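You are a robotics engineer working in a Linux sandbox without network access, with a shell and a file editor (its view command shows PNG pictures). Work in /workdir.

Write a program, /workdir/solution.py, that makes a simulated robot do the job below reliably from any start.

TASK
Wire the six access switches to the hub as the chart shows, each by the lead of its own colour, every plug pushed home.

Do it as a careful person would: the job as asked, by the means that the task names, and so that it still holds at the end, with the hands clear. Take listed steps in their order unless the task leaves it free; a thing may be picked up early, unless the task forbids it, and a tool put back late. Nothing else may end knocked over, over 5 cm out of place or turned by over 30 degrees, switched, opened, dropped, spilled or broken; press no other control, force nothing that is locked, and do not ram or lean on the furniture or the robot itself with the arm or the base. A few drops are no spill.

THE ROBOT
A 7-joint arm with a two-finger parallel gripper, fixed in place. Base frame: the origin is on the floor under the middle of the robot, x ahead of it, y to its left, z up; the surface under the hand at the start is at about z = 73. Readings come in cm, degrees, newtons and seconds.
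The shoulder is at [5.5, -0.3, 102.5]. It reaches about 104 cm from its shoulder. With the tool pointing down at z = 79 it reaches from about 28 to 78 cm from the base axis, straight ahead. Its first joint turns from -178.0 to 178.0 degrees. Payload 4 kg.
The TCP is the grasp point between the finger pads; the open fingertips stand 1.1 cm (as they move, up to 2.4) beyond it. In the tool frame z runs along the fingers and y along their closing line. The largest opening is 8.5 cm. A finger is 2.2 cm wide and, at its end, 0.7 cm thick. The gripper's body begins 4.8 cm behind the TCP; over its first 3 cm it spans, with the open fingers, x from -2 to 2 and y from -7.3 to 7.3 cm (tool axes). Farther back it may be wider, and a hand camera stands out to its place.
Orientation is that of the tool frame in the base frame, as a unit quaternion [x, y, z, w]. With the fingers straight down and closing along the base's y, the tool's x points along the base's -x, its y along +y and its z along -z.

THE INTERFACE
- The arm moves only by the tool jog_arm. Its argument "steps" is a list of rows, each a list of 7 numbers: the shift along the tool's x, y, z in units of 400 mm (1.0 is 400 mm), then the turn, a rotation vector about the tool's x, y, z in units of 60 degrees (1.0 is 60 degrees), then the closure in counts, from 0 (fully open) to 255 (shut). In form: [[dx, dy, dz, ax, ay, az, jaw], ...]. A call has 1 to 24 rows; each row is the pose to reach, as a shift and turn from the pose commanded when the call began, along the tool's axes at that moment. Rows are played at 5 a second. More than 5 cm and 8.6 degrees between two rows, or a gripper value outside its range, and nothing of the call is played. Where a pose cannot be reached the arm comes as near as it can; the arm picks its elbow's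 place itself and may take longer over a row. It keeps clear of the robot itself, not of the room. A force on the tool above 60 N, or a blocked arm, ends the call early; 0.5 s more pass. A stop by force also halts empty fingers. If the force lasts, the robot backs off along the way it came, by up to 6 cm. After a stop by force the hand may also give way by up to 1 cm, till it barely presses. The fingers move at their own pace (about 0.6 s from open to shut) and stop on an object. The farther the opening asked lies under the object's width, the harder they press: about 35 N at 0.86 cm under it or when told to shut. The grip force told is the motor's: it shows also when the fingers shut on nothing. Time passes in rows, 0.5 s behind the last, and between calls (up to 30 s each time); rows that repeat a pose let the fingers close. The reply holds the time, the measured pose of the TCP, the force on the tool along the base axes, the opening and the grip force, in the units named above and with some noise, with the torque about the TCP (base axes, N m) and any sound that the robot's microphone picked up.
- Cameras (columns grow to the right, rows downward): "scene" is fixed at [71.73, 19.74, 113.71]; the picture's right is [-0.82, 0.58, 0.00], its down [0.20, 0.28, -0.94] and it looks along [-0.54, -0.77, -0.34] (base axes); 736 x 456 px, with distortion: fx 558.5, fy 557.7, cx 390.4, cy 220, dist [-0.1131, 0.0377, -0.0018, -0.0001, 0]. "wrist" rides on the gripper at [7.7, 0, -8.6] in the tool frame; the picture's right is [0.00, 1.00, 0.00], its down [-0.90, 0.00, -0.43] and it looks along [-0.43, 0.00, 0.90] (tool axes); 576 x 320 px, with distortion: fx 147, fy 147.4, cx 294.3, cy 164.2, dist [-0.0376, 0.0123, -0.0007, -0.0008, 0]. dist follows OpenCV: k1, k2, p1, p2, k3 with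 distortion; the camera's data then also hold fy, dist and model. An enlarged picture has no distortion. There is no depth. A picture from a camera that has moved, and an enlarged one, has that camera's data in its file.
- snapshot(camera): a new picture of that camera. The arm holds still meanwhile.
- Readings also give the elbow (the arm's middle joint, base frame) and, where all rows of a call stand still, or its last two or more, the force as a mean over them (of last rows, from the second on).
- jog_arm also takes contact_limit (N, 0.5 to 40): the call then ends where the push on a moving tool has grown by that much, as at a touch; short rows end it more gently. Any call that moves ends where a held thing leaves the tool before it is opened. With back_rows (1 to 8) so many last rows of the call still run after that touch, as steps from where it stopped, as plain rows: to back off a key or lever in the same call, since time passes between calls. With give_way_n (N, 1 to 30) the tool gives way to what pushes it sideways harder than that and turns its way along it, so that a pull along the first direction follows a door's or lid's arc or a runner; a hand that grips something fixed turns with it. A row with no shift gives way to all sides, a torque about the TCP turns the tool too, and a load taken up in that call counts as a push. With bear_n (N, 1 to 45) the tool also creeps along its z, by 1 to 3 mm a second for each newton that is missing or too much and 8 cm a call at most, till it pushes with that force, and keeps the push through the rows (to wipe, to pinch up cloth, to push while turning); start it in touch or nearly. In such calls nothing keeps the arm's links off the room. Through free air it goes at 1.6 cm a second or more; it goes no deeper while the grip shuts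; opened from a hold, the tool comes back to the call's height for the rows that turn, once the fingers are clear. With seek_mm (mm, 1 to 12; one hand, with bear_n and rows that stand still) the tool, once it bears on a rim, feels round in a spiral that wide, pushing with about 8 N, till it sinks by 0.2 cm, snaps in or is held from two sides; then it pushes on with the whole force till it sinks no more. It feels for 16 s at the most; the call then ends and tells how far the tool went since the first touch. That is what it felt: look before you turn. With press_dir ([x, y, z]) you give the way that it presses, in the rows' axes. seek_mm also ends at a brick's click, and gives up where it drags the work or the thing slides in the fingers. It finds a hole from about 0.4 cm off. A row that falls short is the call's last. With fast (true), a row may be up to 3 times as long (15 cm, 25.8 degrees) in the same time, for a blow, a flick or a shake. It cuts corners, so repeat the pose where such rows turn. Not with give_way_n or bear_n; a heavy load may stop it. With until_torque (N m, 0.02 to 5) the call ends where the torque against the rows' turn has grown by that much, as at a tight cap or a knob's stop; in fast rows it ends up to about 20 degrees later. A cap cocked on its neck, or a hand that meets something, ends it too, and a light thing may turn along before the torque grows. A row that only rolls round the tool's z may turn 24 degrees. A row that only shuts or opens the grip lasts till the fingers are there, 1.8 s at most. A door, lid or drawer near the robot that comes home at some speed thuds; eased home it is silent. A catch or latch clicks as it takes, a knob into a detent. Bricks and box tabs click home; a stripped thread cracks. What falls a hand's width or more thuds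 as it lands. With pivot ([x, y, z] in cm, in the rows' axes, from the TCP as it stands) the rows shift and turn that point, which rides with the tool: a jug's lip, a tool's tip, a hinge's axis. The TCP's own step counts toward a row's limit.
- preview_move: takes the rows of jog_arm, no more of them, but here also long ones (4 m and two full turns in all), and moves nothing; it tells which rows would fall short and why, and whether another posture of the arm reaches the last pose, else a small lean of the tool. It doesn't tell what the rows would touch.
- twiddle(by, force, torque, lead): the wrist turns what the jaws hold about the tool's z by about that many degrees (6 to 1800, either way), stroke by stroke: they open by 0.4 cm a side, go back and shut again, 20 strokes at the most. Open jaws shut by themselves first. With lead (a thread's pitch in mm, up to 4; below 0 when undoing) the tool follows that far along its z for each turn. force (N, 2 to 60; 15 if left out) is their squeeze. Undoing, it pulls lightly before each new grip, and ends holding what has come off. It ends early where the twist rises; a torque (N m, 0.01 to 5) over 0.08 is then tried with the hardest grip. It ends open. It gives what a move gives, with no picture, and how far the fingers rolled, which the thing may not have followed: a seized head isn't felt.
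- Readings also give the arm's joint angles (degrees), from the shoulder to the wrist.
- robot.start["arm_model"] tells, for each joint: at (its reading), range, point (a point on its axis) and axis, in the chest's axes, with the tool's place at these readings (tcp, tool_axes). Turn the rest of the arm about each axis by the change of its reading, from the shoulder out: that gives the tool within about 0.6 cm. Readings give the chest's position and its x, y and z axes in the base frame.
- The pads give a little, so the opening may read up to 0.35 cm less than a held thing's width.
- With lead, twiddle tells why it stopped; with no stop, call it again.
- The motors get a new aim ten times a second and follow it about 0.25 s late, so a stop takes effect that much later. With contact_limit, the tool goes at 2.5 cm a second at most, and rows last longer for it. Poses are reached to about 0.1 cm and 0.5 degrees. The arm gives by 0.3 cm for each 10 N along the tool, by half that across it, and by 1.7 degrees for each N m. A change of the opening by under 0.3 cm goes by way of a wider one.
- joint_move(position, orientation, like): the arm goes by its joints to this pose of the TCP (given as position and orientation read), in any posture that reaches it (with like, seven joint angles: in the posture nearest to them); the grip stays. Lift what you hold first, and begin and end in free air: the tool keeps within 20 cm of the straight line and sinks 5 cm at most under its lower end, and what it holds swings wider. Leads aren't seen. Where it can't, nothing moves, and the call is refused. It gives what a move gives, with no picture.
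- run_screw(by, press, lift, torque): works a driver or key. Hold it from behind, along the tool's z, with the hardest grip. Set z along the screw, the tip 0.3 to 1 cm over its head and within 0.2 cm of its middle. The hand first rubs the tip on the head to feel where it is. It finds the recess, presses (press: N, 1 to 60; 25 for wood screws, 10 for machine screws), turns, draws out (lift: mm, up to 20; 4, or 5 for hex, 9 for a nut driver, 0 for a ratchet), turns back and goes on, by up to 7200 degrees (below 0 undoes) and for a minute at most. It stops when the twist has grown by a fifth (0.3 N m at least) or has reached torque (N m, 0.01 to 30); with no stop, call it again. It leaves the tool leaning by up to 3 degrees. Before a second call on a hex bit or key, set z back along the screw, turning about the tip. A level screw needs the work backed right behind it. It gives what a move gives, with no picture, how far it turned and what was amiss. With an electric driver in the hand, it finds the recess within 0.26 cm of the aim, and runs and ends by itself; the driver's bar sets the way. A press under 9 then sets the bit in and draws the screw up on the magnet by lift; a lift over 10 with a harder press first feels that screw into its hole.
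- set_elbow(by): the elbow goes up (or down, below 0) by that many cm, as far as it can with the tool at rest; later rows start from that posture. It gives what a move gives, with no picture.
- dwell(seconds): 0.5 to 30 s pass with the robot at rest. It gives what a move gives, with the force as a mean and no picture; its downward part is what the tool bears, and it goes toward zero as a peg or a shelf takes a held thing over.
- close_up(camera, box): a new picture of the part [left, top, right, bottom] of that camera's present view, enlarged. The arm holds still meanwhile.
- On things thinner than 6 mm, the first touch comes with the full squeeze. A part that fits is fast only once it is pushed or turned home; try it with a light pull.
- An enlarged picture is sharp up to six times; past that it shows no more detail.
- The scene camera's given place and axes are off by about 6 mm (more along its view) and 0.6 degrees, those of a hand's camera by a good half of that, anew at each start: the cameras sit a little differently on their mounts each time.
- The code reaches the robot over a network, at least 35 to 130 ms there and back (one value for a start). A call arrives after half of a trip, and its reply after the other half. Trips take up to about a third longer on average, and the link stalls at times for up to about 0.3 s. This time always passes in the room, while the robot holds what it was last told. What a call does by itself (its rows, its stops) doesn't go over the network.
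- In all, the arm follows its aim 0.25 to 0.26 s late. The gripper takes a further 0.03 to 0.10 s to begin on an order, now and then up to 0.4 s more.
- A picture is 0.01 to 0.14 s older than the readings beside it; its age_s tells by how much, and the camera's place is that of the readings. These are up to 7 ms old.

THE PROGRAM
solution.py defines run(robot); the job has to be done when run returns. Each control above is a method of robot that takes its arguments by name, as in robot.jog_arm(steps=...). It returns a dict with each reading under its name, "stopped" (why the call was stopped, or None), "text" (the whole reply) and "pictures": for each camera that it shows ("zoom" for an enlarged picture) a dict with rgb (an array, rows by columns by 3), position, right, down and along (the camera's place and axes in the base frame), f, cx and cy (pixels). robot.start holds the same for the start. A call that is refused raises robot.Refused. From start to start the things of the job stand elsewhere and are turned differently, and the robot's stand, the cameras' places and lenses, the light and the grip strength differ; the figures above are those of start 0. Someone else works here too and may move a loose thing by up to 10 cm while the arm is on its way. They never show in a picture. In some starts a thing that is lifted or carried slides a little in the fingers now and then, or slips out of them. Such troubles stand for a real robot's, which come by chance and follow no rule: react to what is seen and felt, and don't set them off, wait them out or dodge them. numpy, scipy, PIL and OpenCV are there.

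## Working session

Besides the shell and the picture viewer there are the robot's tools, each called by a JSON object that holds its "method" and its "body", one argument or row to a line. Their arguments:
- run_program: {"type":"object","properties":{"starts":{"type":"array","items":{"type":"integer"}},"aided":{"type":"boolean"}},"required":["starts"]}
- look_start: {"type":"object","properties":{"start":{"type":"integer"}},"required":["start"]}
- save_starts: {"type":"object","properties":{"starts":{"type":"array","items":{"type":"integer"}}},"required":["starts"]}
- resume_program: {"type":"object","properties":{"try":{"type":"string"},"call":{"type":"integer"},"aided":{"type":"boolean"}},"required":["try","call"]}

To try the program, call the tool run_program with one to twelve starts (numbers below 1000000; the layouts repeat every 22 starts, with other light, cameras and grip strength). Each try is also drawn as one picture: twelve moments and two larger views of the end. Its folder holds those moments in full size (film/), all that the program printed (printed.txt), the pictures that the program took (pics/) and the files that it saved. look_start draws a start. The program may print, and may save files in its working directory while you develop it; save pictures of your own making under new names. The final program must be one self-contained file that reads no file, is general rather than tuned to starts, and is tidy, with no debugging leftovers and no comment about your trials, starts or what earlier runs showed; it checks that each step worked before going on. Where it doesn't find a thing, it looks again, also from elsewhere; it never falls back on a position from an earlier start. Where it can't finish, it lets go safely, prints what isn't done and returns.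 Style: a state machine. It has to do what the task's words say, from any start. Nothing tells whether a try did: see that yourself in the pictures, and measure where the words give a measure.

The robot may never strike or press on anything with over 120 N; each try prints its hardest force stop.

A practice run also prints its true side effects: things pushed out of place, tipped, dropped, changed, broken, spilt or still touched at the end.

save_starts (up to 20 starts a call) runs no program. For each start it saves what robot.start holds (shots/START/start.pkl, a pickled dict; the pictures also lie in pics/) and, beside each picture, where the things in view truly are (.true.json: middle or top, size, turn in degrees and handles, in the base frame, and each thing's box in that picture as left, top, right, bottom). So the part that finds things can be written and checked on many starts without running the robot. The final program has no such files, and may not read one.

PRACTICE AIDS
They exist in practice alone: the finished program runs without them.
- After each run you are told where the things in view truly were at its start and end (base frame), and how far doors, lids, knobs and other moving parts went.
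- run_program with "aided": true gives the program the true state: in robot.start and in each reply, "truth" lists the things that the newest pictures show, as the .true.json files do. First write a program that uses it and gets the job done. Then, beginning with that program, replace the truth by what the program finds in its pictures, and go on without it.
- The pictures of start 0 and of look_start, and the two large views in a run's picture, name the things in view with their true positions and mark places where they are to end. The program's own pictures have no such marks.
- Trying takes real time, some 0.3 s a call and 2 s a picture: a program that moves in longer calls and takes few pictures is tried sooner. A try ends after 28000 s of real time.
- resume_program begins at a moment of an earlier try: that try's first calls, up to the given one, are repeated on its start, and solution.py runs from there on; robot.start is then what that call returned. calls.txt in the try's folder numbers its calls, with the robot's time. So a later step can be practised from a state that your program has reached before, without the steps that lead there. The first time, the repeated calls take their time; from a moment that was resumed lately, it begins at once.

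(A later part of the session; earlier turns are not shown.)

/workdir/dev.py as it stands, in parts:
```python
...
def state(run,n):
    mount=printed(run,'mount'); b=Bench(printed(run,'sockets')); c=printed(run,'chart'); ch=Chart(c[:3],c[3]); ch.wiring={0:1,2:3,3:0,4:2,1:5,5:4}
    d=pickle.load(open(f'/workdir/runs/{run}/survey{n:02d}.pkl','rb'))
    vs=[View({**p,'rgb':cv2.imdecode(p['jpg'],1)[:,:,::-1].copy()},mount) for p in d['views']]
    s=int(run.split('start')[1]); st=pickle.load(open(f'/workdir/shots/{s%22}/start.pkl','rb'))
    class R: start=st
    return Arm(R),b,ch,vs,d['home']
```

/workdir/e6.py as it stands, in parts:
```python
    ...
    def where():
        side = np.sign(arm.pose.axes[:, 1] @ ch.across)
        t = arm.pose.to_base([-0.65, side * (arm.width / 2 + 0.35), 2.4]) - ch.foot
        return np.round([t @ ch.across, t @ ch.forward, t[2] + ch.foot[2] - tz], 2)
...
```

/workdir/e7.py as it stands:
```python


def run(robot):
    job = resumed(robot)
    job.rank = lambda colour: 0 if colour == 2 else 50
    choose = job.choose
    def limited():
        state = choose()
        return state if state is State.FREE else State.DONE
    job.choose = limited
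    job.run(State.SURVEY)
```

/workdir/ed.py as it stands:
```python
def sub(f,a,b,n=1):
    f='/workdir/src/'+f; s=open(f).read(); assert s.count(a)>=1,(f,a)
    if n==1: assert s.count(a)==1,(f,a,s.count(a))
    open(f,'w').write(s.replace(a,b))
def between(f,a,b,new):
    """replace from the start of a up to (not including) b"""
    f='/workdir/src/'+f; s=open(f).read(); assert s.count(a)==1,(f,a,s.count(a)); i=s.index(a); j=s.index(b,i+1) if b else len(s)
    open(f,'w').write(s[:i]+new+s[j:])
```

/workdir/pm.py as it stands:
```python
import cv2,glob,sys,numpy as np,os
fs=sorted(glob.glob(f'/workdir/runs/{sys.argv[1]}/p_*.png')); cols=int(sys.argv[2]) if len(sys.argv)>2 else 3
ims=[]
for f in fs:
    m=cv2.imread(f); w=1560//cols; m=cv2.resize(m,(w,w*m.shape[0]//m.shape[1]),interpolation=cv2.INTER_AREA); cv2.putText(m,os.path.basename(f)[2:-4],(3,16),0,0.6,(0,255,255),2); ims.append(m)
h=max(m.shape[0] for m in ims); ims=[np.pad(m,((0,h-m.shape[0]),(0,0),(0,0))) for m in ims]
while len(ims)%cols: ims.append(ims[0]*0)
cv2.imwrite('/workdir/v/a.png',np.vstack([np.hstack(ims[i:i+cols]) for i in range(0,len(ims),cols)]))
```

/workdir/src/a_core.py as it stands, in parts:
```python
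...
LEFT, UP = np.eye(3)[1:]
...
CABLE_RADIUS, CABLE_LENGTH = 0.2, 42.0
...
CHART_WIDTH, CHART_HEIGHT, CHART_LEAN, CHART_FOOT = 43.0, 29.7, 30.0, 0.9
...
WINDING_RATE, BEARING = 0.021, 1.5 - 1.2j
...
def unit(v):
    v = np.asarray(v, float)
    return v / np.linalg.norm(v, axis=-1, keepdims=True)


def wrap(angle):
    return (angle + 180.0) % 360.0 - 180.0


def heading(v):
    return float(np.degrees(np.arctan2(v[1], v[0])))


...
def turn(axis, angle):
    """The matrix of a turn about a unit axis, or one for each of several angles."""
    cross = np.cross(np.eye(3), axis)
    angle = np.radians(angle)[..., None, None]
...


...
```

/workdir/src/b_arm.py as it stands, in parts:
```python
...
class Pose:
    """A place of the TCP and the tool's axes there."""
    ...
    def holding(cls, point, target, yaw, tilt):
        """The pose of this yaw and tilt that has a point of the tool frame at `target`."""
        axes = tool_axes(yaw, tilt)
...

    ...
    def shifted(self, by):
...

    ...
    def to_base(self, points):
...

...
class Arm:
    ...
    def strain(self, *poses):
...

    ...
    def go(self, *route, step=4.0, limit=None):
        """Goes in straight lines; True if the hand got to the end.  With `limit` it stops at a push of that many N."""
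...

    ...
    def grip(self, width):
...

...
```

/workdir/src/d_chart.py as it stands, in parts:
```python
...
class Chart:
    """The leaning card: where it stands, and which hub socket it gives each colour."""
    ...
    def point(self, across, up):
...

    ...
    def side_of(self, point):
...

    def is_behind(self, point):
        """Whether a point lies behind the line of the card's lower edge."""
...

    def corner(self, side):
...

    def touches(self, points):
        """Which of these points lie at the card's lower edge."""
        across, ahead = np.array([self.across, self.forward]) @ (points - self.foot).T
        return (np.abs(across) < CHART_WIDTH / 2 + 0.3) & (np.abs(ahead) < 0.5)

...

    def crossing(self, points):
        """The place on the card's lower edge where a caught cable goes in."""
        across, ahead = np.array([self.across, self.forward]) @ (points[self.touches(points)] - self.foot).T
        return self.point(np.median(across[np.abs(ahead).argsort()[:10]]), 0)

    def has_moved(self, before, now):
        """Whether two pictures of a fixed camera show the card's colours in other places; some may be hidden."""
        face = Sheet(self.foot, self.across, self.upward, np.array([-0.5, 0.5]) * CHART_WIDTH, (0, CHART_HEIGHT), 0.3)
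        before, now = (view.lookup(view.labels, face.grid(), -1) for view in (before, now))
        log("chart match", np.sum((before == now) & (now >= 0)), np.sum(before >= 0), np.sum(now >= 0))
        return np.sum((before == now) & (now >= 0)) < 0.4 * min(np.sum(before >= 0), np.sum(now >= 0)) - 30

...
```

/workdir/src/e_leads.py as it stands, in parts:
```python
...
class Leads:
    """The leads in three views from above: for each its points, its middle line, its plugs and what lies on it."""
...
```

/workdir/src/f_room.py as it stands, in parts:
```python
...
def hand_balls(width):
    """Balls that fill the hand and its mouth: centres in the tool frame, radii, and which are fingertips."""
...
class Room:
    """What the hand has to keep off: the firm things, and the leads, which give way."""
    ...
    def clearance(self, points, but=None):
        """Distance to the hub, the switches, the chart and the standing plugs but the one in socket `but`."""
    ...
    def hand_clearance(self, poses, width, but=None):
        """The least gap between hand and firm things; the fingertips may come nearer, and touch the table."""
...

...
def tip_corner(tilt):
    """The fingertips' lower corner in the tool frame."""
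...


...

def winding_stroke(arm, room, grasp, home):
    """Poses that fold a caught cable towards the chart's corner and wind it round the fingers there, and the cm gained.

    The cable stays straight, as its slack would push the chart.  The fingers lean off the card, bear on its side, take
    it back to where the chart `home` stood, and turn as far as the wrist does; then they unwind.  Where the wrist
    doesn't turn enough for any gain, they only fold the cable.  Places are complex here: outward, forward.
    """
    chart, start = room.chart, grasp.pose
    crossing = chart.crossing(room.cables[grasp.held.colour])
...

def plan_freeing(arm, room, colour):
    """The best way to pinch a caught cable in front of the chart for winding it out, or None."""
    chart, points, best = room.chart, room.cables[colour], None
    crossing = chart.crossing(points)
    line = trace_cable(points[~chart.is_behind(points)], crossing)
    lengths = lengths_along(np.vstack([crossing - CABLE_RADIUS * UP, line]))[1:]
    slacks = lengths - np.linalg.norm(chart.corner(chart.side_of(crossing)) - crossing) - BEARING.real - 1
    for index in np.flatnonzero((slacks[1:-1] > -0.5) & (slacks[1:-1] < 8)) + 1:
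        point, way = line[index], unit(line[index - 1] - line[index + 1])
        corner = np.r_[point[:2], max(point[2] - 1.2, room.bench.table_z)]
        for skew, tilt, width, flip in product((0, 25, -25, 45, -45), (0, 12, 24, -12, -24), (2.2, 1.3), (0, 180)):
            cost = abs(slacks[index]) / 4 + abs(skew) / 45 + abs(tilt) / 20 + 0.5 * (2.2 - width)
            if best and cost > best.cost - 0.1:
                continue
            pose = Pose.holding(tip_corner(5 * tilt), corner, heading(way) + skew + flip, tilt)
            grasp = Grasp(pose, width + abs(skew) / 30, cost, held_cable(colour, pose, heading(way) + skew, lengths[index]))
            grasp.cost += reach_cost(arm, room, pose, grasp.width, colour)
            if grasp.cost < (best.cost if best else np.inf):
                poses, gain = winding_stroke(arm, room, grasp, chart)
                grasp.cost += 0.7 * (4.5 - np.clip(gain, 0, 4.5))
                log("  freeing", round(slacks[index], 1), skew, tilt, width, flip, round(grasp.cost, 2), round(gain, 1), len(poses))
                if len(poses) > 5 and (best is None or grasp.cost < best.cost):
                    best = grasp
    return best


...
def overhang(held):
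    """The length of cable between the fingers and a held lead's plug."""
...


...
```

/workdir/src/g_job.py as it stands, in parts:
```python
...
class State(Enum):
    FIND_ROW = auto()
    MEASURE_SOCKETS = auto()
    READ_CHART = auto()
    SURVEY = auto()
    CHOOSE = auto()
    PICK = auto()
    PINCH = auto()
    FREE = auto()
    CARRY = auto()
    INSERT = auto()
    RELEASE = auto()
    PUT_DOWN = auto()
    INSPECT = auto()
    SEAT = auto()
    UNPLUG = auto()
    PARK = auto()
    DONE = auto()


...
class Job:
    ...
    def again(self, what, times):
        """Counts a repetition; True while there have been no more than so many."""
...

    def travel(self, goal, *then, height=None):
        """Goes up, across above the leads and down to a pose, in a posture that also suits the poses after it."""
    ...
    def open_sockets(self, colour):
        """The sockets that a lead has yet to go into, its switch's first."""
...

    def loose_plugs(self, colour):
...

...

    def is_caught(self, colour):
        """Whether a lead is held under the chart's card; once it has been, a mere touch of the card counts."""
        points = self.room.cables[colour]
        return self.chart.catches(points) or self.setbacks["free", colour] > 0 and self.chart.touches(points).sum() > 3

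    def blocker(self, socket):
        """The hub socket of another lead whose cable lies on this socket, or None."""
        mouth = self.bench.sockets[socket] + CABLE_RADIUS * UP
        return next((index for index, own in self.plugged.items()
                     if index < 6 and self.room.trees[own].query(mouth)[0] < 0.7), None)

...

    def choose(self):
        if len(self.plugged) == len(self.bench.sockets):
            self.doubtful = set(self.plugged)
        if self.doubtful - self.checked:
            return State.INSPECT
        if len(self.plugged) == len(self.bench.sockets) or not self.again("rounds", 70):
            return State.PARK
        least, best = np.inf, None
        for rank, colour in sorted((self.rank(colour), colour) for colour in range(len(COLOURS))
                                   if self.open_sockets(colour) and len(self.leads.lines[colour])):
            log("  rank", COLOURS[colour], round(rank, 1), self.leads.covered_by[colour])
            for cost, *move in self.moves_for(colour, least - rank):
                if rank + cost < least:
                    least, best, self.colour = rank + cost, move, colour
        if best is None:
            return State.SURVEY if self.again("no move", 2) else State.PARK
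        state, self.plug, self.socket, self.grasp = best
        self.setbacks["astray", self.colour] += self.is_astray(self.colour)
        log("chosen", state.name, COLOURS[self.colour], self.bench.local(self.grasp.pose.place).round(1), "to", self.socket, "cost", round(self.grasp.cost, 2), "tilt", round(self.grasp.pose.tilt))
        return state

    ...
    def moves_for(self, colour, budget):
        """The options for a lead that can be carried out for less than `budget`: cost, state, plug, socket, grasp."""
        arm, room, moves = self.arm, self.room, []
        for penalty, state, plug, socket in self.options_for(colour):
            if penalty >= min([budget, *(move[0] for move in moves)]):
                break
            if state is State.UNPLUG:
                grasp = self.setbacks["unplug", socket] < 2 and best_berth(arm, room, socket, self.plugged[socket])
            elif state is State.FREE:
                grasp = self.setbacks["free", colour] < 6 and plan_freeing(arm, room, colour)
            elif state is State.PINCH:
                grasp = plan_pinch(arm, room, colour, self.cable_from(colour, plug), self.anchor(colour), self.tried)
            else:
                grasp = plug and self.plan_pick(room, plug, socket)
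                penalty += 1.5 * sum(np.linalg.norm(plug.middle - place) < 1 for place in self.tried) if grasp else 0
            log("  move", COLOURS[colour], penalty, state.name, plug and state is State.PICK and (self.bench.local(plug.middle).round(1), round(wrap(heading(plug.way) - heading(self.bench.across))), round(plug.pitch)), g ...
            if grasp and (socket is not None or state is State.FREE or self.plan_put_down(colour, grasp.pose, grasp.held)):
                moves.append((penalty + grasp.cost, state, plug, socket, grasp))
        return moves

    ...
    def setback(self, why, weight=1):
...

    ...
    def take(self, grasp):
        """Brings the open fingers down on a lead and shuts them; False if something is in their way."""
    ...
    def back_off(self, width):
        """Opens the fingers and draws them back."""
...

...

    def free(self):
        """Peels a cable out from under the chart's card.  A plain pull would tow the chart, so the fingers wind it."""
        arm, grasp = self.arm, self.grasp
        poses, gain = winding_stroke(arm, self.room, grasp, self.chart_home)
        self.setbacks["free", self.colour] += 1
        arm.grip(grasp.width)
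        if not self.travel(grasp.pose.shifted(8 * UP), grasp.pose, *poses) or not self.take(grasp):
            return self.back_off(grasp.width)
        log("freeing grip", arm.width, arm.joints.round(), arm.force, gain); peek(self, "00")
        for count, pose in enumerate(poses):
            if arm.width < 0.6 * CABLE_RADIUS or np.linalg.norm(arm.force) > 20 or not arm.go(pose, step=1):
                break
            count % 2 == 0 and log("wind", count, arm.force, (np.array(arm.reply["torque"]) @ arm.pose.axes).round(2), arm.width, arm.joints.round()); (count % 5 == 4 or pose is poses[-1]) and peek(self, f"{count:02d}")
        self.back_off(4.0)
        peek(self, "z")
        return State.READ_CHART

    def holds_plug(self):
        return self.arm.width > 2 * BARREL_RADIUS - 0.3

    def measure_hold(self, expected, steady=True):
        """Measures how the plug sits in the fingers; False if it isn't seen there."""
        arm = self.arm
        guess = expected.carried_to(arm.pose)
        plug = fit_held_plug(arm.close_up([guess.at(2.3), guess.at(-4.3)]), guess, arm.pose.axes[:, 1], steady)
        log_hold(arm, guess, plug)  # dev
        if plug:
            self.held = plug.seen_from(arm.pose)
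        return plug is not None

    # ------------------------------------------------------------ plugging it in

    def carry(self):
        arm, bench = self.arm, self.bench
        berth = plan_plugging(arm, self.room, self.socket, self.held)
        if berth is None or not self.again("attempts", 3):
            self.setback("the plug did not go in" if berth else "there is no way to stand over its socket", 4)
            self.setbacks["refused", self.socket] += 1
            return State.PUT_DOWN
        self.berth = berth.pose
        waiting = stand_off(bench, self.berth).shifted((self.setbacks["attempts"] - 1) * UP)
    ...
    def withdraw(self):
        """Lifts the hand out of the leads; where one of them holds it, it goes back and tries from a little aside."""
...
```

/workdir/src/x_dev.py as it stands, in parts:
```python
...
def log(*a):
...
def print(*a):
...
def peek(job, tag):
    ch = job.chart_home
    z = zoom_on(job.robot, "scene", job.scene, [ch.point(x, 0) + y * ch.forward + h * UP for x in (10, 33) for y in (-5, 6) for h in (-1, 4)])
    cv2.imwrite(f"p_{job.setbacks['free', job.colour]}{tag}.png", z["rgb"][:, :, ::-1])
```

```bash
cd /workdir; grep -v "  freeing\|  rank\|wiring" runs/035_start128/log.txt | cut -c1-110 | tail -n +4; python3 pm.py 035_start128 5
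```

```text
chart [64.8972617487077, -20.9679226966827, 73.97369113149239, -94.38570174762931]
STATE SURVEY t=855.4 real=1048
chart match 909 917 917
survey 1
STATE CHOOSE t=867.5 real=1065
caught 57 235
  move yellow 15 FREE None (1.3, 4.92, 10.3)
chosen FREE yellow [ 4.2 26.6  2.6] to None cost 4.92 tilt 12
STATE FREE t=867.5 real=1073
down [ 0.09 -0.03  0.06] w 1.27 1.3 [ 0.7  0.8 -0.1] True
freeing grip 0.32 [-18.  56.   2.  74.  13.  46. -77.] [-0.07  0.14  0.22] 0
wind 0 [ 0.2 -0.4 -0.2] [0.01 0.01 0.02] 0.32 [-18.  56.   2.  74.  13.  46. -77.]
wind 2 [ 0.9 -0.4  0.4] [-0.02  0.06 -0.  ] 0.32 [-25.  52.  -4.  84.  19.  38. -58.]
wind 4 [-0.7 -0.6 -0.9] [ 0.01 -0.03 -0.03] 0.32 [-34.  50. -10.  89.  24.  34. -37.]
wind 6 [-0.3  0.3  0.3] [ 0.03 -0.05  0.  ] 0.32 [-43.  49. -18.  92.  31.  30. -16.]
wind 8 [ 0.4  0.3 -1.7] [-0.01  0.02 -0.01] 0.32 [-54.  52. -27.  91.  38.  31.   5.]
wind 10 [-0.5 -0.4 -0.8] [ 0.03  0.   -0.02] 0.32 [-61.  56. -35.  88.  43.  32.  28.]
wind 12 [-0.2  0.7  0. ] [ 0.01 -0.07  0.01] 0.32 [-67.  61. -43.  82.  48.  35.  51.]
wind 14 [ 0.2 -0.1 -0.1] [-0.   -0.   -0.01] 0.32 [-70.  67. -51.  77.  53.  38.  74.]
STATE READ_CHART t=922.7 real=1146
chart [64.90077735413522, -20.787387818010185, 73.99984755058337, -94.54872871508742]
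STATE SURVEY t=930.5 real=1155
chart match 923 930 925
survey 2
STATE CHOOSE t=943.7 real=1174
caught 22 195
  move yellow 15 FREE None (2.2, 0.28, 9.1)
chosen FREE yellow [18.7 21.3  2.4] to None cost 0.28 tilt 0
STATE FREE t=943.7 real=1174
down [-0.   -0.16  0.03] w 2.2 2.2 [0.5 0.3 0.9] True
freeing grip 0.38 [ -59.   75.  -60.   55. -120.  -75. -124.] [-0.16 -0.03  0.46] 4.41
wind 0 [-0.7 -1.3  1.4] [ 0.01 -0.01  0.03] 0.38 [ -59.   75.  -60.   56. -120.  -75. -125.]
wind 2 [ 0.8  0.2 -0.5] [ 0.04 -0.04 -0.01] 0.38 [ -70.   76.  -67.   67. -114.  -58. -102.]
wind 4 [-0.3 -0.3  0.1] [-0.   -0.02 -0.03] 0.38 [ -73.   80.  -71.   70. -108.  -50.  -82.]
wind 6 [-0.7 -0.2  0.4] [ 0.    0.02 -0.  ] 0.38 [ -72.   81.  -72.   68. -107.  -52.  -63.]
wind 8 [-1.1  0.1 -1.1] [ 0.02 -0.03  0.03] 0.38 [ -71.   82.  -74.   67. -106.  -53.  -43.]
wind 10 [-0.9  0.   1.7] [0.02 0.03 0.03] 0.38 [ -70.   83.  -76.   67. -103.  -54.  -24.]
wind 12 [0.2 0.  0.3] [-0.05 -0.02  0.08] 0.38 [ -71.   83.  -77.   67. -102.  -55.   -4.]
wind 14 [0.3 0.6 1.8] [-0.06 -0.    0.03] 0.38 [ -71.   84.  -79.   67. -100.  -56.   15.]
wind 16 [-0.3  0.1  0.2] [ 0.01 -0.04  0.06] 0.38 [ -71.   85.  -80.   66. -100.  -57.   36.]
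wind 18 [0.1 1.8 5.3] [-0.1  -0.12  0.15] 0.38 [-71.  85. -81.  67. -98. -58.  56.]
wind 20 [1.9 1.6 5.2] [ 0.01 -0.16  0.2 ] 0.38 [-71.  86. -82.  66. -98. -58.  76.]
wind 22 [1.6 0.7 6.8] [-0.06 -0.37  0.48] 0.38 [-71.  87. -83.  66. -96. -59.  95.]
wind 24 [0.6 0.3 5. ] [ 0.01 -0.52  0.67] 0.38 [-71.  87. -84.  66. -97. -60. 116.]
wind 26 [-0.2 -0.9  3.7] [ 0.06 -0.11  0.19] 0.38 [-71.  87. -85.  67. -94. -60. 135.]
wind 28 [-0.2 -0.1  3.2] [ 0.2  -0.18  0.28] 0.32 [-71.  88. -85.  66. -95. -60. 156.]
wind 30 [1.6 1.1 3.5] [0.01 0.02 0.01] 0.36 [-72.  88. -85.  68. -93. -60. 155.]
wind 32 [ 1.  -0.4  1.5] [-0.04  0.01 -0.03] 0.36 [-72.  87. -84.  67. -96. -60. 136.]
wind 34 [ 0.7 -0.3  0.3] [-0.01 -0.01  0.  ] 0.36 [-73.  86. -83.  68. -96. -59. 116.]
wind 36 [ 0.3 -1.3 -0.1] [ 0.    0.01 -0.  ] 0.36 [-73.  86. -83.  68. -97. -59.  96.]
wind 38 [0.6 0.  0.4] [-0.01  0.01  0.01] 0.36 [-74.  86. -81.  68. -98. -58.  77.]
wind 40 [-0.3 -0.3  0.1] [-0.    0.05  0.  ] 0.36 [-74.  85. -81.  69. -98. -57.  58.]
wind 42 [ 0.5 -0.4  0.2] [ 0.02  0.01 -0.01] 0.36 [ -75.   85.  -80.   69. -100.  -56.   38.]
wind 44 [-0.2 -0.1  0.6] [-0.   -0.   -0.03] 0.36 [ -75.   84.  -79.   69. -101.  -56.   18.]
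wind 46 [ 1.  -0.3  2.2] [-0.01 -0.06 -0.04] 0.36 [ -75.   83.  -77.   69. -103.  -54.   -2.]
wind 48 [-0.4 -1.   1.5] [ 0.03 -0.04 -0.04] 0.36 [ -76.   83.  -76.   69. -104.  -54.  -20.]
wind 50 [1.3 0.  1.2] [ 0.    0.01 -0.04] 0.36 [ -76.   81.  -74.   70. -106.  -52.  -40.]
wind 52 [ 0.1 -1.1  0.7] [ 0.01 -0.02 -0.02] 0.36 [ -77.   81.  -72.   70. -108.  -51.  -59.]
wind 54 [-0.6  0.   0.5] [-0.03  0.03 -0.05] 0.36 [ -77.   79.  -70.   71. -111.  -49.  -78.]
wind 56 [-0.6  0.6 -0.2] [-0.02 -0.05 -0.  ] 0.36 [ -77.   78.  -67.   70. -114.  -48.  -95.]
wind 58 [-0.5 -0.2 -1. ] [-0.   -0.02  0.01] 0.36 [ -76.   76.  -65.   71. -117.  -46. -115.]
STATE READ_CHART t=1040.8 real=1361
chart [62.75614383579801, -20.976685584781404, 74.00560942099611, -92.6416308314456]
STATE SURVEY t=1055.5 real=1375
chart match 905 917 913
survey 3
STATE CHOOSE t=1068.7 real=1393
caught 27 0
  move yellow 15 FREE None (2.1, 2.23, 6.6)
chosen FREE yellow [22.8 24.9  2.6] to None cost 2.23 tilt 12
STATE FREE t=1068.7 real=1394
down [-0.05 -0.11  0.04] w 2.16 2.1 [-0.7  1.6  0.8] False
freeing grip 0.34 [ -22.   66.   41.   61.  135.  -54. -162.] [-0.08  0.5   2.11] 4.5691170834664145
wind 0 [ 0.7 -1.8  2.7] [-0.06  0.02 -0.  ] 0.34 [ -22.   66.   41.   62.  135.  -54. -162.]
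wind 2 [ 0.   0.  -0.8] [0.02 0.01 0.  ] 0.34 [ -33.   60.   26.   70.  131.  -46. -128.]
wind 4 [0.3 0.  1.8] [-0.02 -0.03 -0.01] 0.34 [ -40.   60.   16.   72.  128.  -41. -100.]
wind 6 [-0.3  0.2  0.3] [-0.02  0.    0.02] 0.34 [-42.  59.  11.  72. 133. -39. -83.]
wind 8 [-0.8  0.1  0.2] [ 0.04  0.02 -0.02] 0.34 [-42.  60.   9.  70. 138. -38. -67.]
wind 10 [-1.   0.9 -0.3] [ 0.02 -0.01  0.02] 0.34 [-44.  60.   4.  70. 143. -36. -51.]
wind 12 [0.1 0.1 0.3] [-0.01  0.05  0.04] 0.34 [-46.  60.  -0.  69. 150. -35. -36.]
wind 14 [-0.3 -0.4  3.8] [0.09 0.36 0.5 ] 0.34 [-45.  61.   0.  67. 150. -37. -17.]
wind 16 [ 1.1 -1.3  5.6] [-0.03  0.35  0.35] 0.34 [-45.  61.  -0.  67. 150. -35.   4.]
wind 18 [ 0.1 -0.4  7.5] [-0.11  0.34  0.43] 0.34 [-45.  61.   0.  66. 150. -37.  22.]
wind 20 [0.5 0.9 7.5] [-0.25  0.21  0.36] 0.34 [-44.  61.   0.  67. 150. -36.  43.]
wind 22 [ 0.4  5.1 12.1] [-0.29  0.08  0.27] 0.34 [-45.  61.  -0.  67. 150. -36.  63.]
wind 24 [ 2.6  3.9 12.9] [-0.32 -0.07  0.35] 0.34 [-45.  61.   0.  67. 149. -36.  83.]
wind 26 [ 0.3  5.  15.6] [-0.31 -0.07  0.32] 0.25 [-45.  61.  -0.  67. 150. -36. 103.]
wind 28 [-1.5  7.9 16.4] [-0.25 -0.09  0.24] 0.31 [-45.  61.  -0.  68. 150. -35. 123.]
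wind 30 [-3.1  5.1 16.7] [-0.17 -0.05  0.2 ] 0.22 [-46.  61.  -3.  67. 154. -35. 141.]
wind 32 [ 2.1  2.2 12.6] [ 0.05  0.07 -0.05] 0.3 [-46.  61.  -3.  67. 153. -35. 142.]
wind 34 [ 3.8 -2.1 11.6] [ 0.13  0.05 -0.11] 0.3 [-44.  61.   2.  68. 147. -36. 126.]
wind 36 [ 4.9 -4.3 12.4] [ 0.17 -0.03 -0.08] 0.3 [-42.  61.   7.  68. 141. -38. 109.]
wind 38 [ 3.8 -4.9 13.7] [ 0.13 -0.1  -0.05] 0.3 [-41.  60.  10.  68. 137. -39.  92.]
wind 40 [ 5.6 -5.5 17.6] [ 0.06 -0.16 -0.02] 0.3 [-40.  61.  14.  68. 132. -41.  76.]
wind 42 [ 4.6 -2.6 18.2] [-0.06 -0.15  0.04] 0.3 [-38.  61.  18.  69. 128. -43.  58.]
wind 44 [ 5.4 -3.6 16.4] [-0.12 -0.1  -0.01] 0.3 [-37.  62.  22.  69. 124. -45.  40.]
wind 46 [ 5.4 -2.6 14.2] [-0.16 -0.01  0.02] 0.3 [-36.  62.  24.  70. 121. -46.  22.]
wind 48 [ 3.5 -2.7 11.7] [-0.09  0.04  0.01] 0.3 [-35.  62.  27.  70. 118. -48.   4.]
wind 50 [4.4 0.8 9.9] [-0.14 -0.03 -0.13] 0.3 [-35.  63.  30.  70. 115. -49. -14.]
wind 52 [4.  0.2 7.1] [-0.09  0.05 -0.08] 0.3 [-34.  63.  33.  70. 113. -51. -33.]
wind 54 [ 2.7 -1.2  4.5] [-0.06  0.04 -0.03] 0.3 [-33.  64.  36.  71. 110. -52. -52.]
wind 56 [ 0.2 -1.   4.1] [ 0.05 -0.02 -0.04] 0.3 [-32.  64.  38.  71. 108. -54. -70.]
wind 58 [ 2.  -0.3  4.5] [-0.02  0.02 -0.04] 0.3 [-32.  65.  40.  71. 107. -55. -90.]
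wind 60 [ 2.  -1.6  3.1] [-0.03  0.04 -0.01] 0.3 [ -32.   65.   41.   71.  106.  -57. -109.]
wind 62 [0.  0.2 2.1] [ 0.02 -0.06 -0.02] 0.3 [ -31.   65.   43.   72.  104.  -58. -128.]
STATE READ_CHART t=1171.9 real=1585
POSTURE [ 28.   2.  54. 126.  85.   5. -68.] [ 38.   5.  66. 125.  69.   2. -54.]
chart [61.1823085077938, -21.82816799720152, 74.01333539615307, -88.26742685112954]
STATE SURVEY t=1191.5 real=1606
chart match 938 946 942
survey 4
STATE CHOOSE t=1204.1 real=1622
caught 18 179
  move yellow 15 FREE None (3.0, 2.27, 4.6)
chosen FREE yellow [23.4 23.9  2.6] to None cost 2.27 tilt 24
STATE FREE t=1204.1 real=1624
down [-0.02  0.03  0.03] w 3.01 3.0 [ 0.3 -0.5  0. ] False
freeing grip 0.33 [  -9.   68.   56.   78.  115.  -42. -166.] [ 0.16 -0.14  0.21] 4.392211668530224
wind 0 [ 0.8 -0.7  0.4] [ 0.02  0.   -0.05] 0.33 [  -9.   68.   56.   78.  115.  -42. -166.]
wind 2 [ 0.4  1.1 -1. ] [-0.01 -0.01  0.03] 0.33 [ -26.   63.   42.   72.  113.  -50. -132.]
wind 4 [ 0.2 -0.1  0.2] [0.02 0.05 0.04] 0.33 [ -33.   64.   35.   68.  112.  -55. -108.]
wind 6 [-0.1  0.2  0.4] [-0.06  0.03 -0.01] 0.33 [-34.  64.  33.  68. 114. -53. -89.]
wind 8 [-0.4 -0.8  0.6] [-0.01  0.03  0.01] 0.33 [-34.  64.  31.  66. 116. -53. -71.]
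wind 10 [-0.8 -0.8  1.2] [-0.04  0.01  0.02] 0.33 [-35.  63.  27.  66. 120. -50. -53.]
wind 12 [-0.7 -0.3  1. ] [0.02 0.01 0.01] 0.33 [-36.  63.  24.  66. 122. -49. -35.]
wind 14 [-1.3  0.4 -0.4] [ 0.01 -0.01 -0.01] 0.33 [-37.  62.  21.  66. 124. -47. -16.]
wind 16 [-1.1 -0.1  1.8] [-0.01 -0.08  0.18] 0.33 [-37.  63.  18.  66. 128. -46.   2.]
wind 18 [ 0.5 -0.1 -1.1] [0.02 0.14 0.23] 0.33 [-39.  62.  14.  65. 133. -44.  19.]
wind 20 [-0.3  1.2  1.6] [-0.04 -0.02  0.02] 0.33 [-41.  62.  11.  65. 136. -42.  37.]
wind 22 [0.5 1.2 5.2] [-0.07  0.    0.04] 0.33 [-42.  62.   7.  65. 140. -42.  54.]
wind 24 [ 2.4  3.4 10.6] [-0.14 -0.06  0.06] 0.33 [-44.  62.   2.  65. 146. -40.  71.]
wind 26 [ 1.5  5.2 13.6] [-0.11 -0.13  0.04] 0.33 [-46.  62.  -1.  64. 151. -39.  88.]
wind 28 [-1.9  8.7 18.2] [-0.15 -0.08  0.06] 0.33 [-45.  62.   0.  64. 150. -40. 109.]
STATE READ_CHART t=1275.2 real=1739
POSTURE [-33.  13.  -3. 116.  50.  -1.  71.] [-34.  13.  -4. 117.  30.  -1.  91.]
chart [53.4644036044404, -21.361849053404264, 73.83590106026705, -69.39652510363874]
STATE SURVEY t=1310.6 real=1794
chart match 958 960 967
survey 5
STATE CHOOSE t=1323.5 real=1811
caught 84 0
  move yellow 15 FREE None (2.2, 1.53, 4.4)
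caught 0 0
caught 0 0
caught 0 0
caught 0 0
chosen FREE yellow [20.7 23.4  2.4] to None cost 1.53 tilt 0
STATE FREE t=1323.5 real=1812
down [ 0.01 -0.02  0.47] w 2.18 2.2 [-1.1 -0.2  0.6] True
PRINT yellow lead: something is in the fingers' way
STATE SURVEY t=1361.8 real=1839
chart match 959 960 967
survey 6
STATE CHOOSE t=1387.6 real=1864
caught 81 0
  move yellow 15 FREE None (2.2, 1.12, 4.7)
caught 0 0
caught 0 0
caught 0 0
chosen FREE yellow [20.5 22.8  2.4] to None cost 1.12 tilt 0
STATE FREE t=1387.6 real=1865
down [ 0.08 -0.04  0.45] w 2.18 2.2 [ 0.  -0.1  1.1] True
PRINT yellow lead: something is in the fingers' way
STATE SURVEY t=1419.6 real=1889
chart match 958 960 967
survey 7
STATE CHOOSE t=1442.9 real=1913
caught 79 0
  move yellow 15 FREE None False
  move red 2.5 PICK (array([-31.2,   2.5,   4. ]), -104, -83) (2.3, 0.0, -2.3)
caught 0 0
caught 0 0
caught 0 0
chosen PICK red [-31.2   2.5   5.9] to None cost 0.0 tilt 0
```

View /workdir/v/a.png

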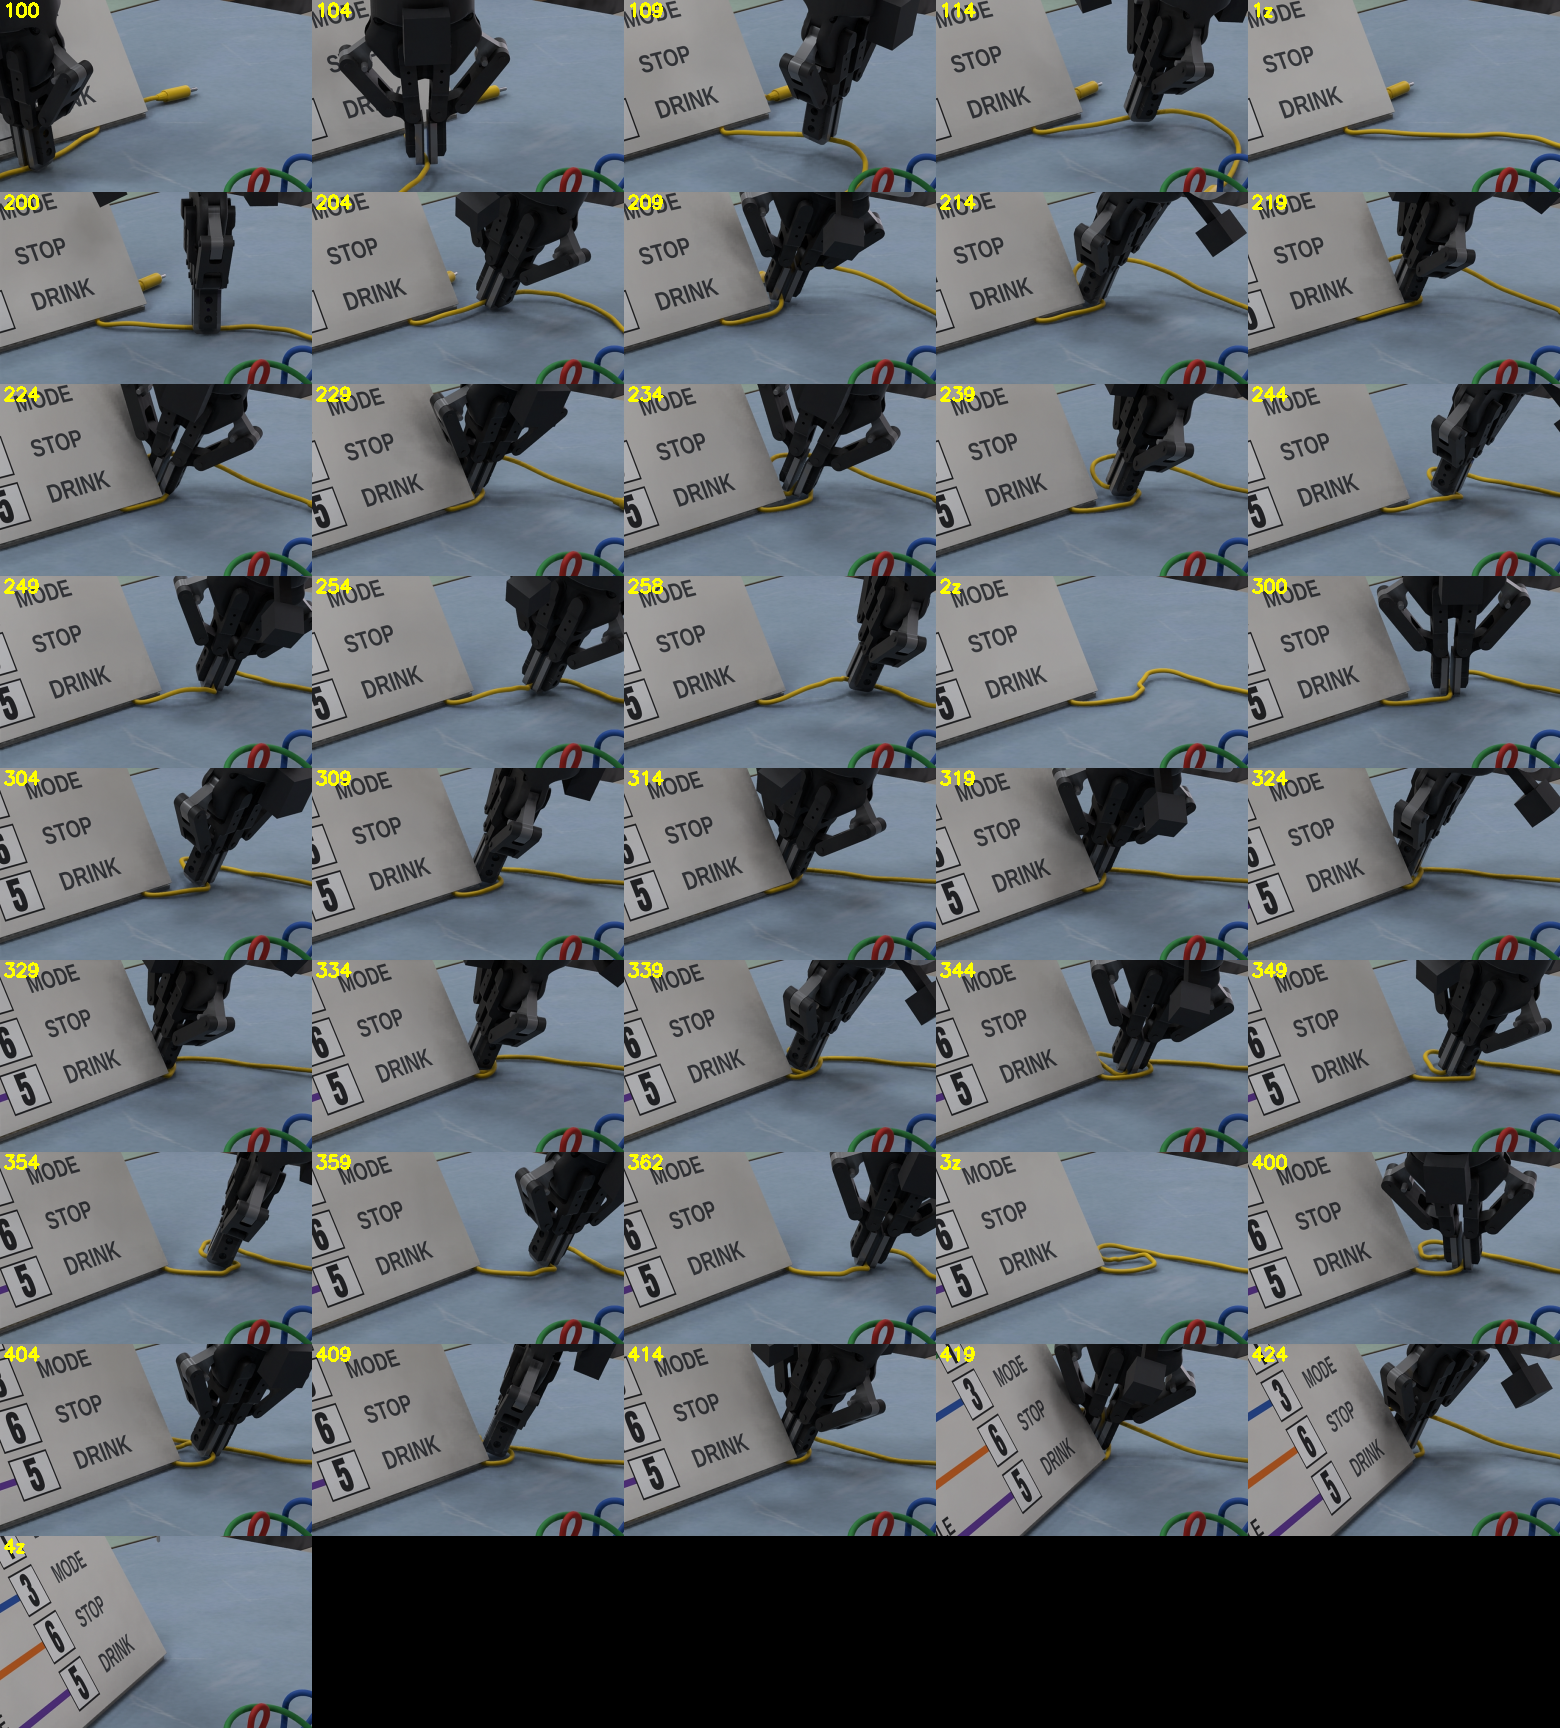

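```bash
cd /workdir && cat > e.py <<'EOF'
from ed import *
between('f_room.py','def winding_stroke(','def plan_freeing(','''def on_fingertips(place, axes, height):
    """The shut hand with these axes over a place, with its lowest corner at this height."""
    return Pose(np.r_[place[:2], height + np.abs(axes[2, :2]) @ [1.1, 0.9]] - axes @ tip_corner(0), axes)


def winding_stroke(arm, room, grasp, home):
    """Poses that fold a caught cable towards the chart's corner, poses that wind it there, and the cm that this gains.

    The cable stays straight, as its slack would push the chart.  The fingers lean off the card, bear on its side, take
    it back to where the chart `home` stood, and turn as far as the wrist does.  Where that gains nothing, they only
    fold the cable.  Places are complex numbers here: outward and forward from where the cable goes in.
    """
    chart, start = room.chart, grasp.pose
    crossing = chart.crossing(room.cables[grasp.held.colour])
    side = chart.side_of(crossing)
    first, bearing, last = (np.array([start.to_base(tip_corner(0)), chart.corner(side), home.corner(side)]) - crossing) \\
        @ (side * chart.across + 1j * chart.forward) + [0, BEARING, BEARING]
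    last = bearing + (last - bearing) / max(abs(last - bearing) / 2, 1)
    stretched = max(overhang(grasp.held) - np.angle(first) / 2.5, bearing.real) + 1.5j
    pointing = 0.27 * side * chart.across - 0.49 * chart.forward - UP
    lean = Rotation.align_vectors([pointing], [start.axes[:, 2]])[0].as_rotvec()
    folded = max(85 - side * wrap(heading(start.axes @ grasp.held.way) - heading(-chart.forward)), 30)
    taut = folded + max((stretched - bearing).real / WINDING_RATE, 50)

    def pose_at(angle, place, share=1.0):
        axes = Rotation.from_rotvec(share * lean).as_matrix() @ start.axes @ turn(UP, -side * angle)
        return on_fingertips(crossing + place.real * side * chart.across + place.imag * chart.forward, axes,
                             room.bench.table_z + 0.05 + np.sin(np.pi * share))

    fold = [pose_at(share * folded, first * (stretched / first) ** share, share)
            for share in np.linspace(0, 1, int(folded / 10) + 1)]
    wind = [pose_at(angle, np.interp(angle, (folded, taut, taut + 70), (stretched, bearing, last)))
            for angle in np.arange(folded + 10, 360, 10)]
    while fold and arm.strain(start, *fold, *wind) >= 1:
        (wind or fold).pop()
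    gain = WINDING_RATE * (folded + 10 * len(wind) - taut)
    return (fold, wind, gain) if gain > 1 else (fold[:-2], [], 0)


def unwinding(room, start, angle):
    """Poses that unwind a cable that was wound by this angle, drawing it away from the chart's corner."""
    chart = room.chart
    side, tips = chart.side_of(start.place), start.to_base(tip_corner(0))
    shift = (WINDING_RATE * angle + 2.5) * unit(side * chart.across + 1.5 * chart.forward)
    return [on_fingertips(tips + share * shift, start.axes @ turn(UP, side * share * (angle + 30)), room.bench.table_z + 0.3)
            for share in np.linspace(0, 1, angle // 10 + 4)]


''')
sub('f_room.py','''                poses, gain = winding_stroke(arm, room, grasp, chart)
                grasp.cost += 0.7 * (4.5 - np.clip(gain, 0, 4.5))
                log("  freeing", round(slacks[index], 1), skew, tilt, width, flip, round(grasp.cost, 2), round(gain, 1), len(poses))
                if len(poses) > 5 and (best is None or grasp.cost < best.cost):
''','''                fold, wind, gain = winding_stroke(arm, room, grasp, chart)
                grasp.cost += 0.7 * max(4.5 - gain, 0)
                log("  freeing", round(slacks[index], 1), skew, tilt, width, flip, round(grasp.cost, 2), round(gain, 1), len(fold), len(wind))
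                if len(fold + wind) > 5 and (best is None or grasp.cost < best.cost):
''')
between('d_chart.py','    def touches(self','    def has_moved(self','''    def crossing(self, points):
        """The place where a cable touches the card's lower edge, or None."""
        across, ahead = np.array([self.across, self.forward]) @ (points - self.foot).T
        gaps = np.where(np.abs(across) < CHART_WIDTH / 2 + 0.3, np.abs(ahead), np.inf)
        nearest = [index for index in gaps.argsort()[:10] if gaps[index] < 0.5]
        return self.point(np.median(across[nearest]), 0) if len(nearest) > 3 else None

''')
between('g_job.py','    def is_caught(self','    def blocker(self','''    def is_caught(self, colour):
        """Whether a lead runs in under the chart's card, with one of its plugs not in front of that."""
        return self.chart.crossing(self.room.cables[colour]) is not None \\
            and sum(not self.chart.is_behind(plug.middle) for plug in self.loose_plugs(colour)) < len(self.open_sockets(colour))

''')
between('g_job.py','    def free(self):','    def holds_plug(self):','''    def free(self):
        """Peels a cable out from under the chart's card.  A plain pull would tow the chart, so the fingers wind it."""
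        arm, grasp = self.arm, self.grasp
        fold, wind, gain = winding_stroke(arm, self.room, grasp, self.chart_home)
        self.setbacks["free"] += 1
        arm.grip(grasp.width)
        if not self.travel(grasp.pose.shifted(8 * UP), grasp.pose, *fold, *wind) or not self.take(grasp):
            return self.back_off(grasp.width)
        log("freeing grip", arm.width, arm.joints.round(), arm.force, gain); peek(self, "00")
        if arm.width < 0.6 * CABLE_RADIUS:
            self.setback("the fingers missed the cable")
            return self.back_off(grasp.width)
        angle = 0
        for pose in wind if arm.go(*fold, step=1) else []:
            angle += 10
            if not arm.go(pose, step=1) or np.linalg.norm(arm.force) > 20:
                break
            angle % 20 == 0 and log("wind", angle, arm.force, (np.array(arm.reply["torque"]) @ arm.pose.axes).round(2), arm.width, arm.joints.round()); (angle % 40 == 0 or pose is wind[-1]) and peek(self, f"{angle:03d}")
        if angle:
            arm.go(*unwinding(self.room, arm.pose, angle), step=1)
        peek(self, "u")
        self.back_off(4.0)
        peek(self, "z")
        return State.READ_CHART

    def chart_shift(self, side):
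        """How far the chart's corner on this side has come forward."""
        return (self.chart.corner(side) - self.chart_home.foot) @ self.chart_home.forward

    def straighten(self):
        """Pushes the chart back into line with the shut fingers, near the corner that has come forward most."""
        arm, across = self.arm, 14 * max((-1, 1), key=self.chart_shift)
        start, touch, end, clear = (
            Pose.holding(tip_corner(-20), chart.point(across, -0.25) + ahead * chart.forward, heading(-chart.forward), 14)
            for chart, ahead in ((self.chart, 2), (self.chart, 0), (self.chart_home, 0), (self.chart_home, 2)))
        arm.grip(0.3)
        if self.travel(start.shifted(4 * UP), start, end) and arm.go(start, step=1, limit=4):
            peek(self, f"s{self.setbacks['straighten']}a")
            arm.go(touch, end, clear, step=0.5, limit=8)
            log("straightened", arm.stopped, arm.force); peek(self, f"s{self.setbacks['straighten']}b")
        self.withdraw()
        return State.READ_CHART

''')
sub('g_job.py','self.setbacks["free", colour] < 6','self.setbacks["free"] < 8')
sub('g_job.py','''    FREE = auto()
''','''    FREE = auto()
    STRAIGHTEN = auto()
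''')
sub('g_job.py','''    def choose(self):
''','''    def choose(self):
        if self.setbacks["free"] and max(map(self.chart_shift, (-1, 1))) > 3 and self.again("straighten", 6):
            return State.STRAIGHTEN
''')
sub('x_dev.py',"job.setbacks['free', job.colour]","job.setbacks['free']")
EOF
python3 e.py && cat > t38.py <<'EOF'
from dev import *
import sys
def charts(run):
    out={};cur=None
    for l in open(f'/workdir/runs/{run}/log.txt'):
        if l.startswith('chart ['): cur=eval(l[6:])
        if l.startswith('survey '): out[int(l.split()[1])]=cur
    return out
for spec in sys.argv[1:]:
    run,n=spec.split(':'); arm,b,home_ch,vs,home=state(run,int(n))
    c=charts(run)[int(n)]; ch=Chart(c[:3],c[3])
    L=Leads(vs,b,ch); room=Room(b,ch,set(home),L.points)
    loc=lambda p:np.r_[(p-ch.foot)@np.array([ch.across,ch.forward]).T,p[2]-b.table_z].round(1)
    cr=ch.crossing(L.points[2])
    t=time.time(); print(spec,sorted(home),cr is not None and loc(cr),[loc(p.middle) for p in L.plugs[2]])
    if cr is None: continue
    g=plan_freeing(arm,room,2); print(time.time()-t)
    if g:
        fold,wind,w=winding_stroke(arm,room,g,home_ch); print(loc(g.pose.to_base(tip_corner(0))),g.width,g.cost,w,overhang(g.held))
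        path=fold+wind+(unwinding(room,wind[-1],10*len(wind)) if wind else [])
        ce,ra,tips=hand_balls(0.35); far=ce[:,2]<-1.5
        print('strain',arm.strain(g.pose,*path))
        for p in path[::4]+path[-1:]: print('   ',loc(p.to_base(tip_corner(0))),round(p.tilt),round((heading(p.axes@g.held.way)-heading(ch.across))%360),round(room.hand_clearance([p],0.4),2),round((ch.clearance(p.to_base(ce))-ra)[far].min(),2))
EOF
python3 t38.py 023_start24:8 035_start128:{1,2,3,4,5} | grep -v "  freeing"; sed -i 's/return state if state is State.FREE else/return state if state in (State.FREE, State.STRAIGHTEN) else/' e7.py
```

```text
023_start24:8 [2, 4, 10, 11] [19.1  0.   1. ] [array([-14.6,   6.6,   0.5]), array([30.6, -2.8,  0.5])]
4.750745534896851
[11.1  2.7  0.4] 2.2 6.0864304112402206 0 9.556780728779078
strain 0.16206681261860917
    [11.1  2.7  0.5] 24 10 0.57 0.97
    [14.4  7.   1.3] 24 50 1.74 6.59
    [19.7  8.5  1.6] 24 89 2.09 8.04
    [24.8  6.3  1.2] 26 127 1.75 7.56
    [26.6  4.1  1. ] 28 145 1.46 6.32
035_start128:1 [] [14.6 -0.   1. ] [array([26.4, -2.1,  0.5]), array([-18.8,   5.7,   0.5])]
6.434636354446411
[5.8 2.8 0.2] 1.3 4.18190795108514 1.05 10.339175610171965
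strain 0.8777434517439633
    [5.8 2.8 0.3] 12 6 0.44 0.84
    [9.4 7.6 1.1] 15 48 1.63 7.0
    [15.3  9.2  1.5] 19 90 2.03 8.53
    [20.9  6.9  1.2] 24 131 1.76 7.63
    [23.8  1.5  0.7] 29 169 1.12 2.89
    [23.2 -0.7  0.7] 29 211 -0.09 0.99
    [23.  -1.2  0.7] 29 262 -0.73 0.8
    [23.2 -0.9  1. ] 29 274 -0.26 1.3
    [24.   0.3  0.9] 29 224 1.0 1.99
    [24.8  1.4  1. ] 29 178 1.37 3.1
    [25.6  2.6  0.8] 29 142 1.3 4.98
    [25.6  2.6  0.8] 29 142 1.3 4.98
035_start128:2 [] [15.1 -0.   1. ] [array([12.2, 22.9,  0.6]), array([25.8, -4.7,  0.4])]
0.05398201942443848
[20.4  6.9  0. ] 2.2 0.21346696282132635 4.83 9.12045049337059
strain 0.822049603610891
    [20.4  6.9  0. ] 0 139 0.75 5.01
    [23.7  1.   0.7] 29 181 0.8 2.36
    [23.  -1.2  0.7] 29 223 -0.52 0.55
    [23.1 -1.2  0.7] 29 268 -0.71 0.84
    [23.2 -1.3  0.7] 29 308 -0.42 1.29
    [23.2 -1.3  0.6] 29 343 -0.36 0.55
    [23.2 -1.3  0.7] 29 21 -0.68 0.43
    [23.2 -1.3  0.6] 29 66 -0.61 0.59
    [23.2 -1.3  1. ] 29 99 -0.53 1.07
    [23.8 -0.4  0.9] 29 54 0.52 1.48
    [24.4  0.5  1. ] 29 11 1.37 2.17
    [25.   1.4  0.8] 29 335 1.31 3.65
    [25.6  2.3  1. ] 29 299 1.37 4.69
    [26.2  3.2  0.9] 29 257 1.24 5.07
    [26.8  4.1  1. ] 29 212 1.3 5.78
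    [27.4  5.   0.9] 29 172 1.37 7.27
    [27.8  5.7  0.8] 29 146 1.32 8.52
035_start128:3 [] [17.8 -0.   1. ] [array([34.6, 21.3,  0.4])]
0.929093599319458
[24.1  1.4  0.2] 2.1333333333333333 2.2325039733147176 4.359117083466415 6.606747413204006
strain 0.9052117518968226
    [24.1  1.4  0.3] 12 227 0.85 1.35
    [24.1  1.1  0.7] 29 268 1.06 2.88
    [23.3 -0.7  0.7] 29 305 -0.03 1.7
    [23.  -1.8  0.6] 29 340 -0.65 0.05
    [22.9 -2.6  0.7] 29 20 -1.23 -0.75
    [22.9 -2.7  0.6] 29 70 -1.33 -0.61
    [22.9 -2.7  0.7] 29 117 -1.34 -0.11
    [22.9 -2.7  0.5] 29 154 -1.22 -0.34
    [23.  -2.5  0.8] 29 163 -0.96 -0.27
    [23.6 -1.6  1. ] 29 127 -0.39 1.13
    [24.2 -0.6  0.9] 29 82 0.55 1.44
    [24.8  0.3  1. ] 29 31 1.29 2.01
    [25.5  1.2  0.9] 29 349 1.37 3.34
    [26.1  2.1  0.9] 29 314 1.34 4.97
    [26.7  3.   1. ] 29 278 1.34 5.4
    [27.3  3.9  0.9] 29 238 1.17 5.71
    [27.4  4.1  0.9] 29 227 1.23 5.99
035_start128:4 [] [20.3  0.   1. ] [array([30.6, 18. ,  0.4])]
1.459657907485962
[23.4  2.9  0. ] 2.2 2.1745323463603166 3.4243059538538265 4.578643127431434
strain 0.9427239089640398
    [23.4  2.9  0. ] 0 181 0.75 1.24
    [24.4  1.1  0.7] 29 218 1.02 2.57
    [23.6 -0.3  0.7] 29 264 0.24 1.64
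    [22.8 -1.5  0.7] 29 304 -0.63 1.04
    [22.3 -2.3  0.6] 29 340 -1.15 -0.4
    [22.1 -2.6  0.7] 29 17 -1.93 -0.77
    [22.1 -2.6  0.6] 29 61 -1.67 -0.65
    [22.1 -2.6  1. ] 29 94 -1.78 -0.18
    [22.7 -1.7  0.9] 29 50 -0.86 0.27
    [23.4 -0.8  1. ] 29 7 -0.13 0.96
    [24.   0.1  0.7] 29 331 0.89 2.24
    [24.6  1.1  1. ] 29 295 1.37 3.35
    [25.2  2.   0.9] 29 252 1.21 3.81
    [25.8  2.9  1. ] 29 207 1.32 4.5
    [26.3  3.6  0.9] 29 178 1.37 5.54
035_start128:5 [] [19.5  0.   0.9] [array([12.3,  4.6,  0.5]), array([ 4.7, 10.4,  0.6])]
0.43991637229919434
[21.6  2.8  0. ] 2.2 1.2182935606975878 3.9900000000000007 4.403059653535328
strain 0.9862785612450716
    [21.6  2.8  0. ] 0 62 0.75 2.31
    [22.4  2.5  1.2] 11 104 1.42 1.85
    [23.1  2.   1.2] 21 145 1.3 3.49
    [23.4  1.   0.7] 29 181 0.61 2.43
    [23.  -1.2  0.7] 29 223 -0.44 0.64
    [23.8 -2.   0.7] 29 268 -0.38 0.24
    [24.4 -2.7  0.7] 29 308 -0.12 0.3
    [24.4 -2.7  0.6] 29 343 0.19 0.6
    [24.4 -2.7  0.7] 29 21 -1.01 -0.59
    [24.4 -2.7  0.9] 29 54 -0.83 -0.42
    [25.  -1.7  1. ] 29 11 0.3 0.71
    [25.6 -0.8  0.8] 29 335 1.31 2.75
    [26.2  0.1  1. ] 29 299 1.37 3.29
    [26.8  1.1  0.9] 29 257 1.24 3.54
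    [27.5  2.   1. ] 29 212 1.3 4.45
    [28.1  2.9  0.9] 29 172 1.37 6.33
    [28.5  3.6  0.8] 29 146 1.32 7.17
```

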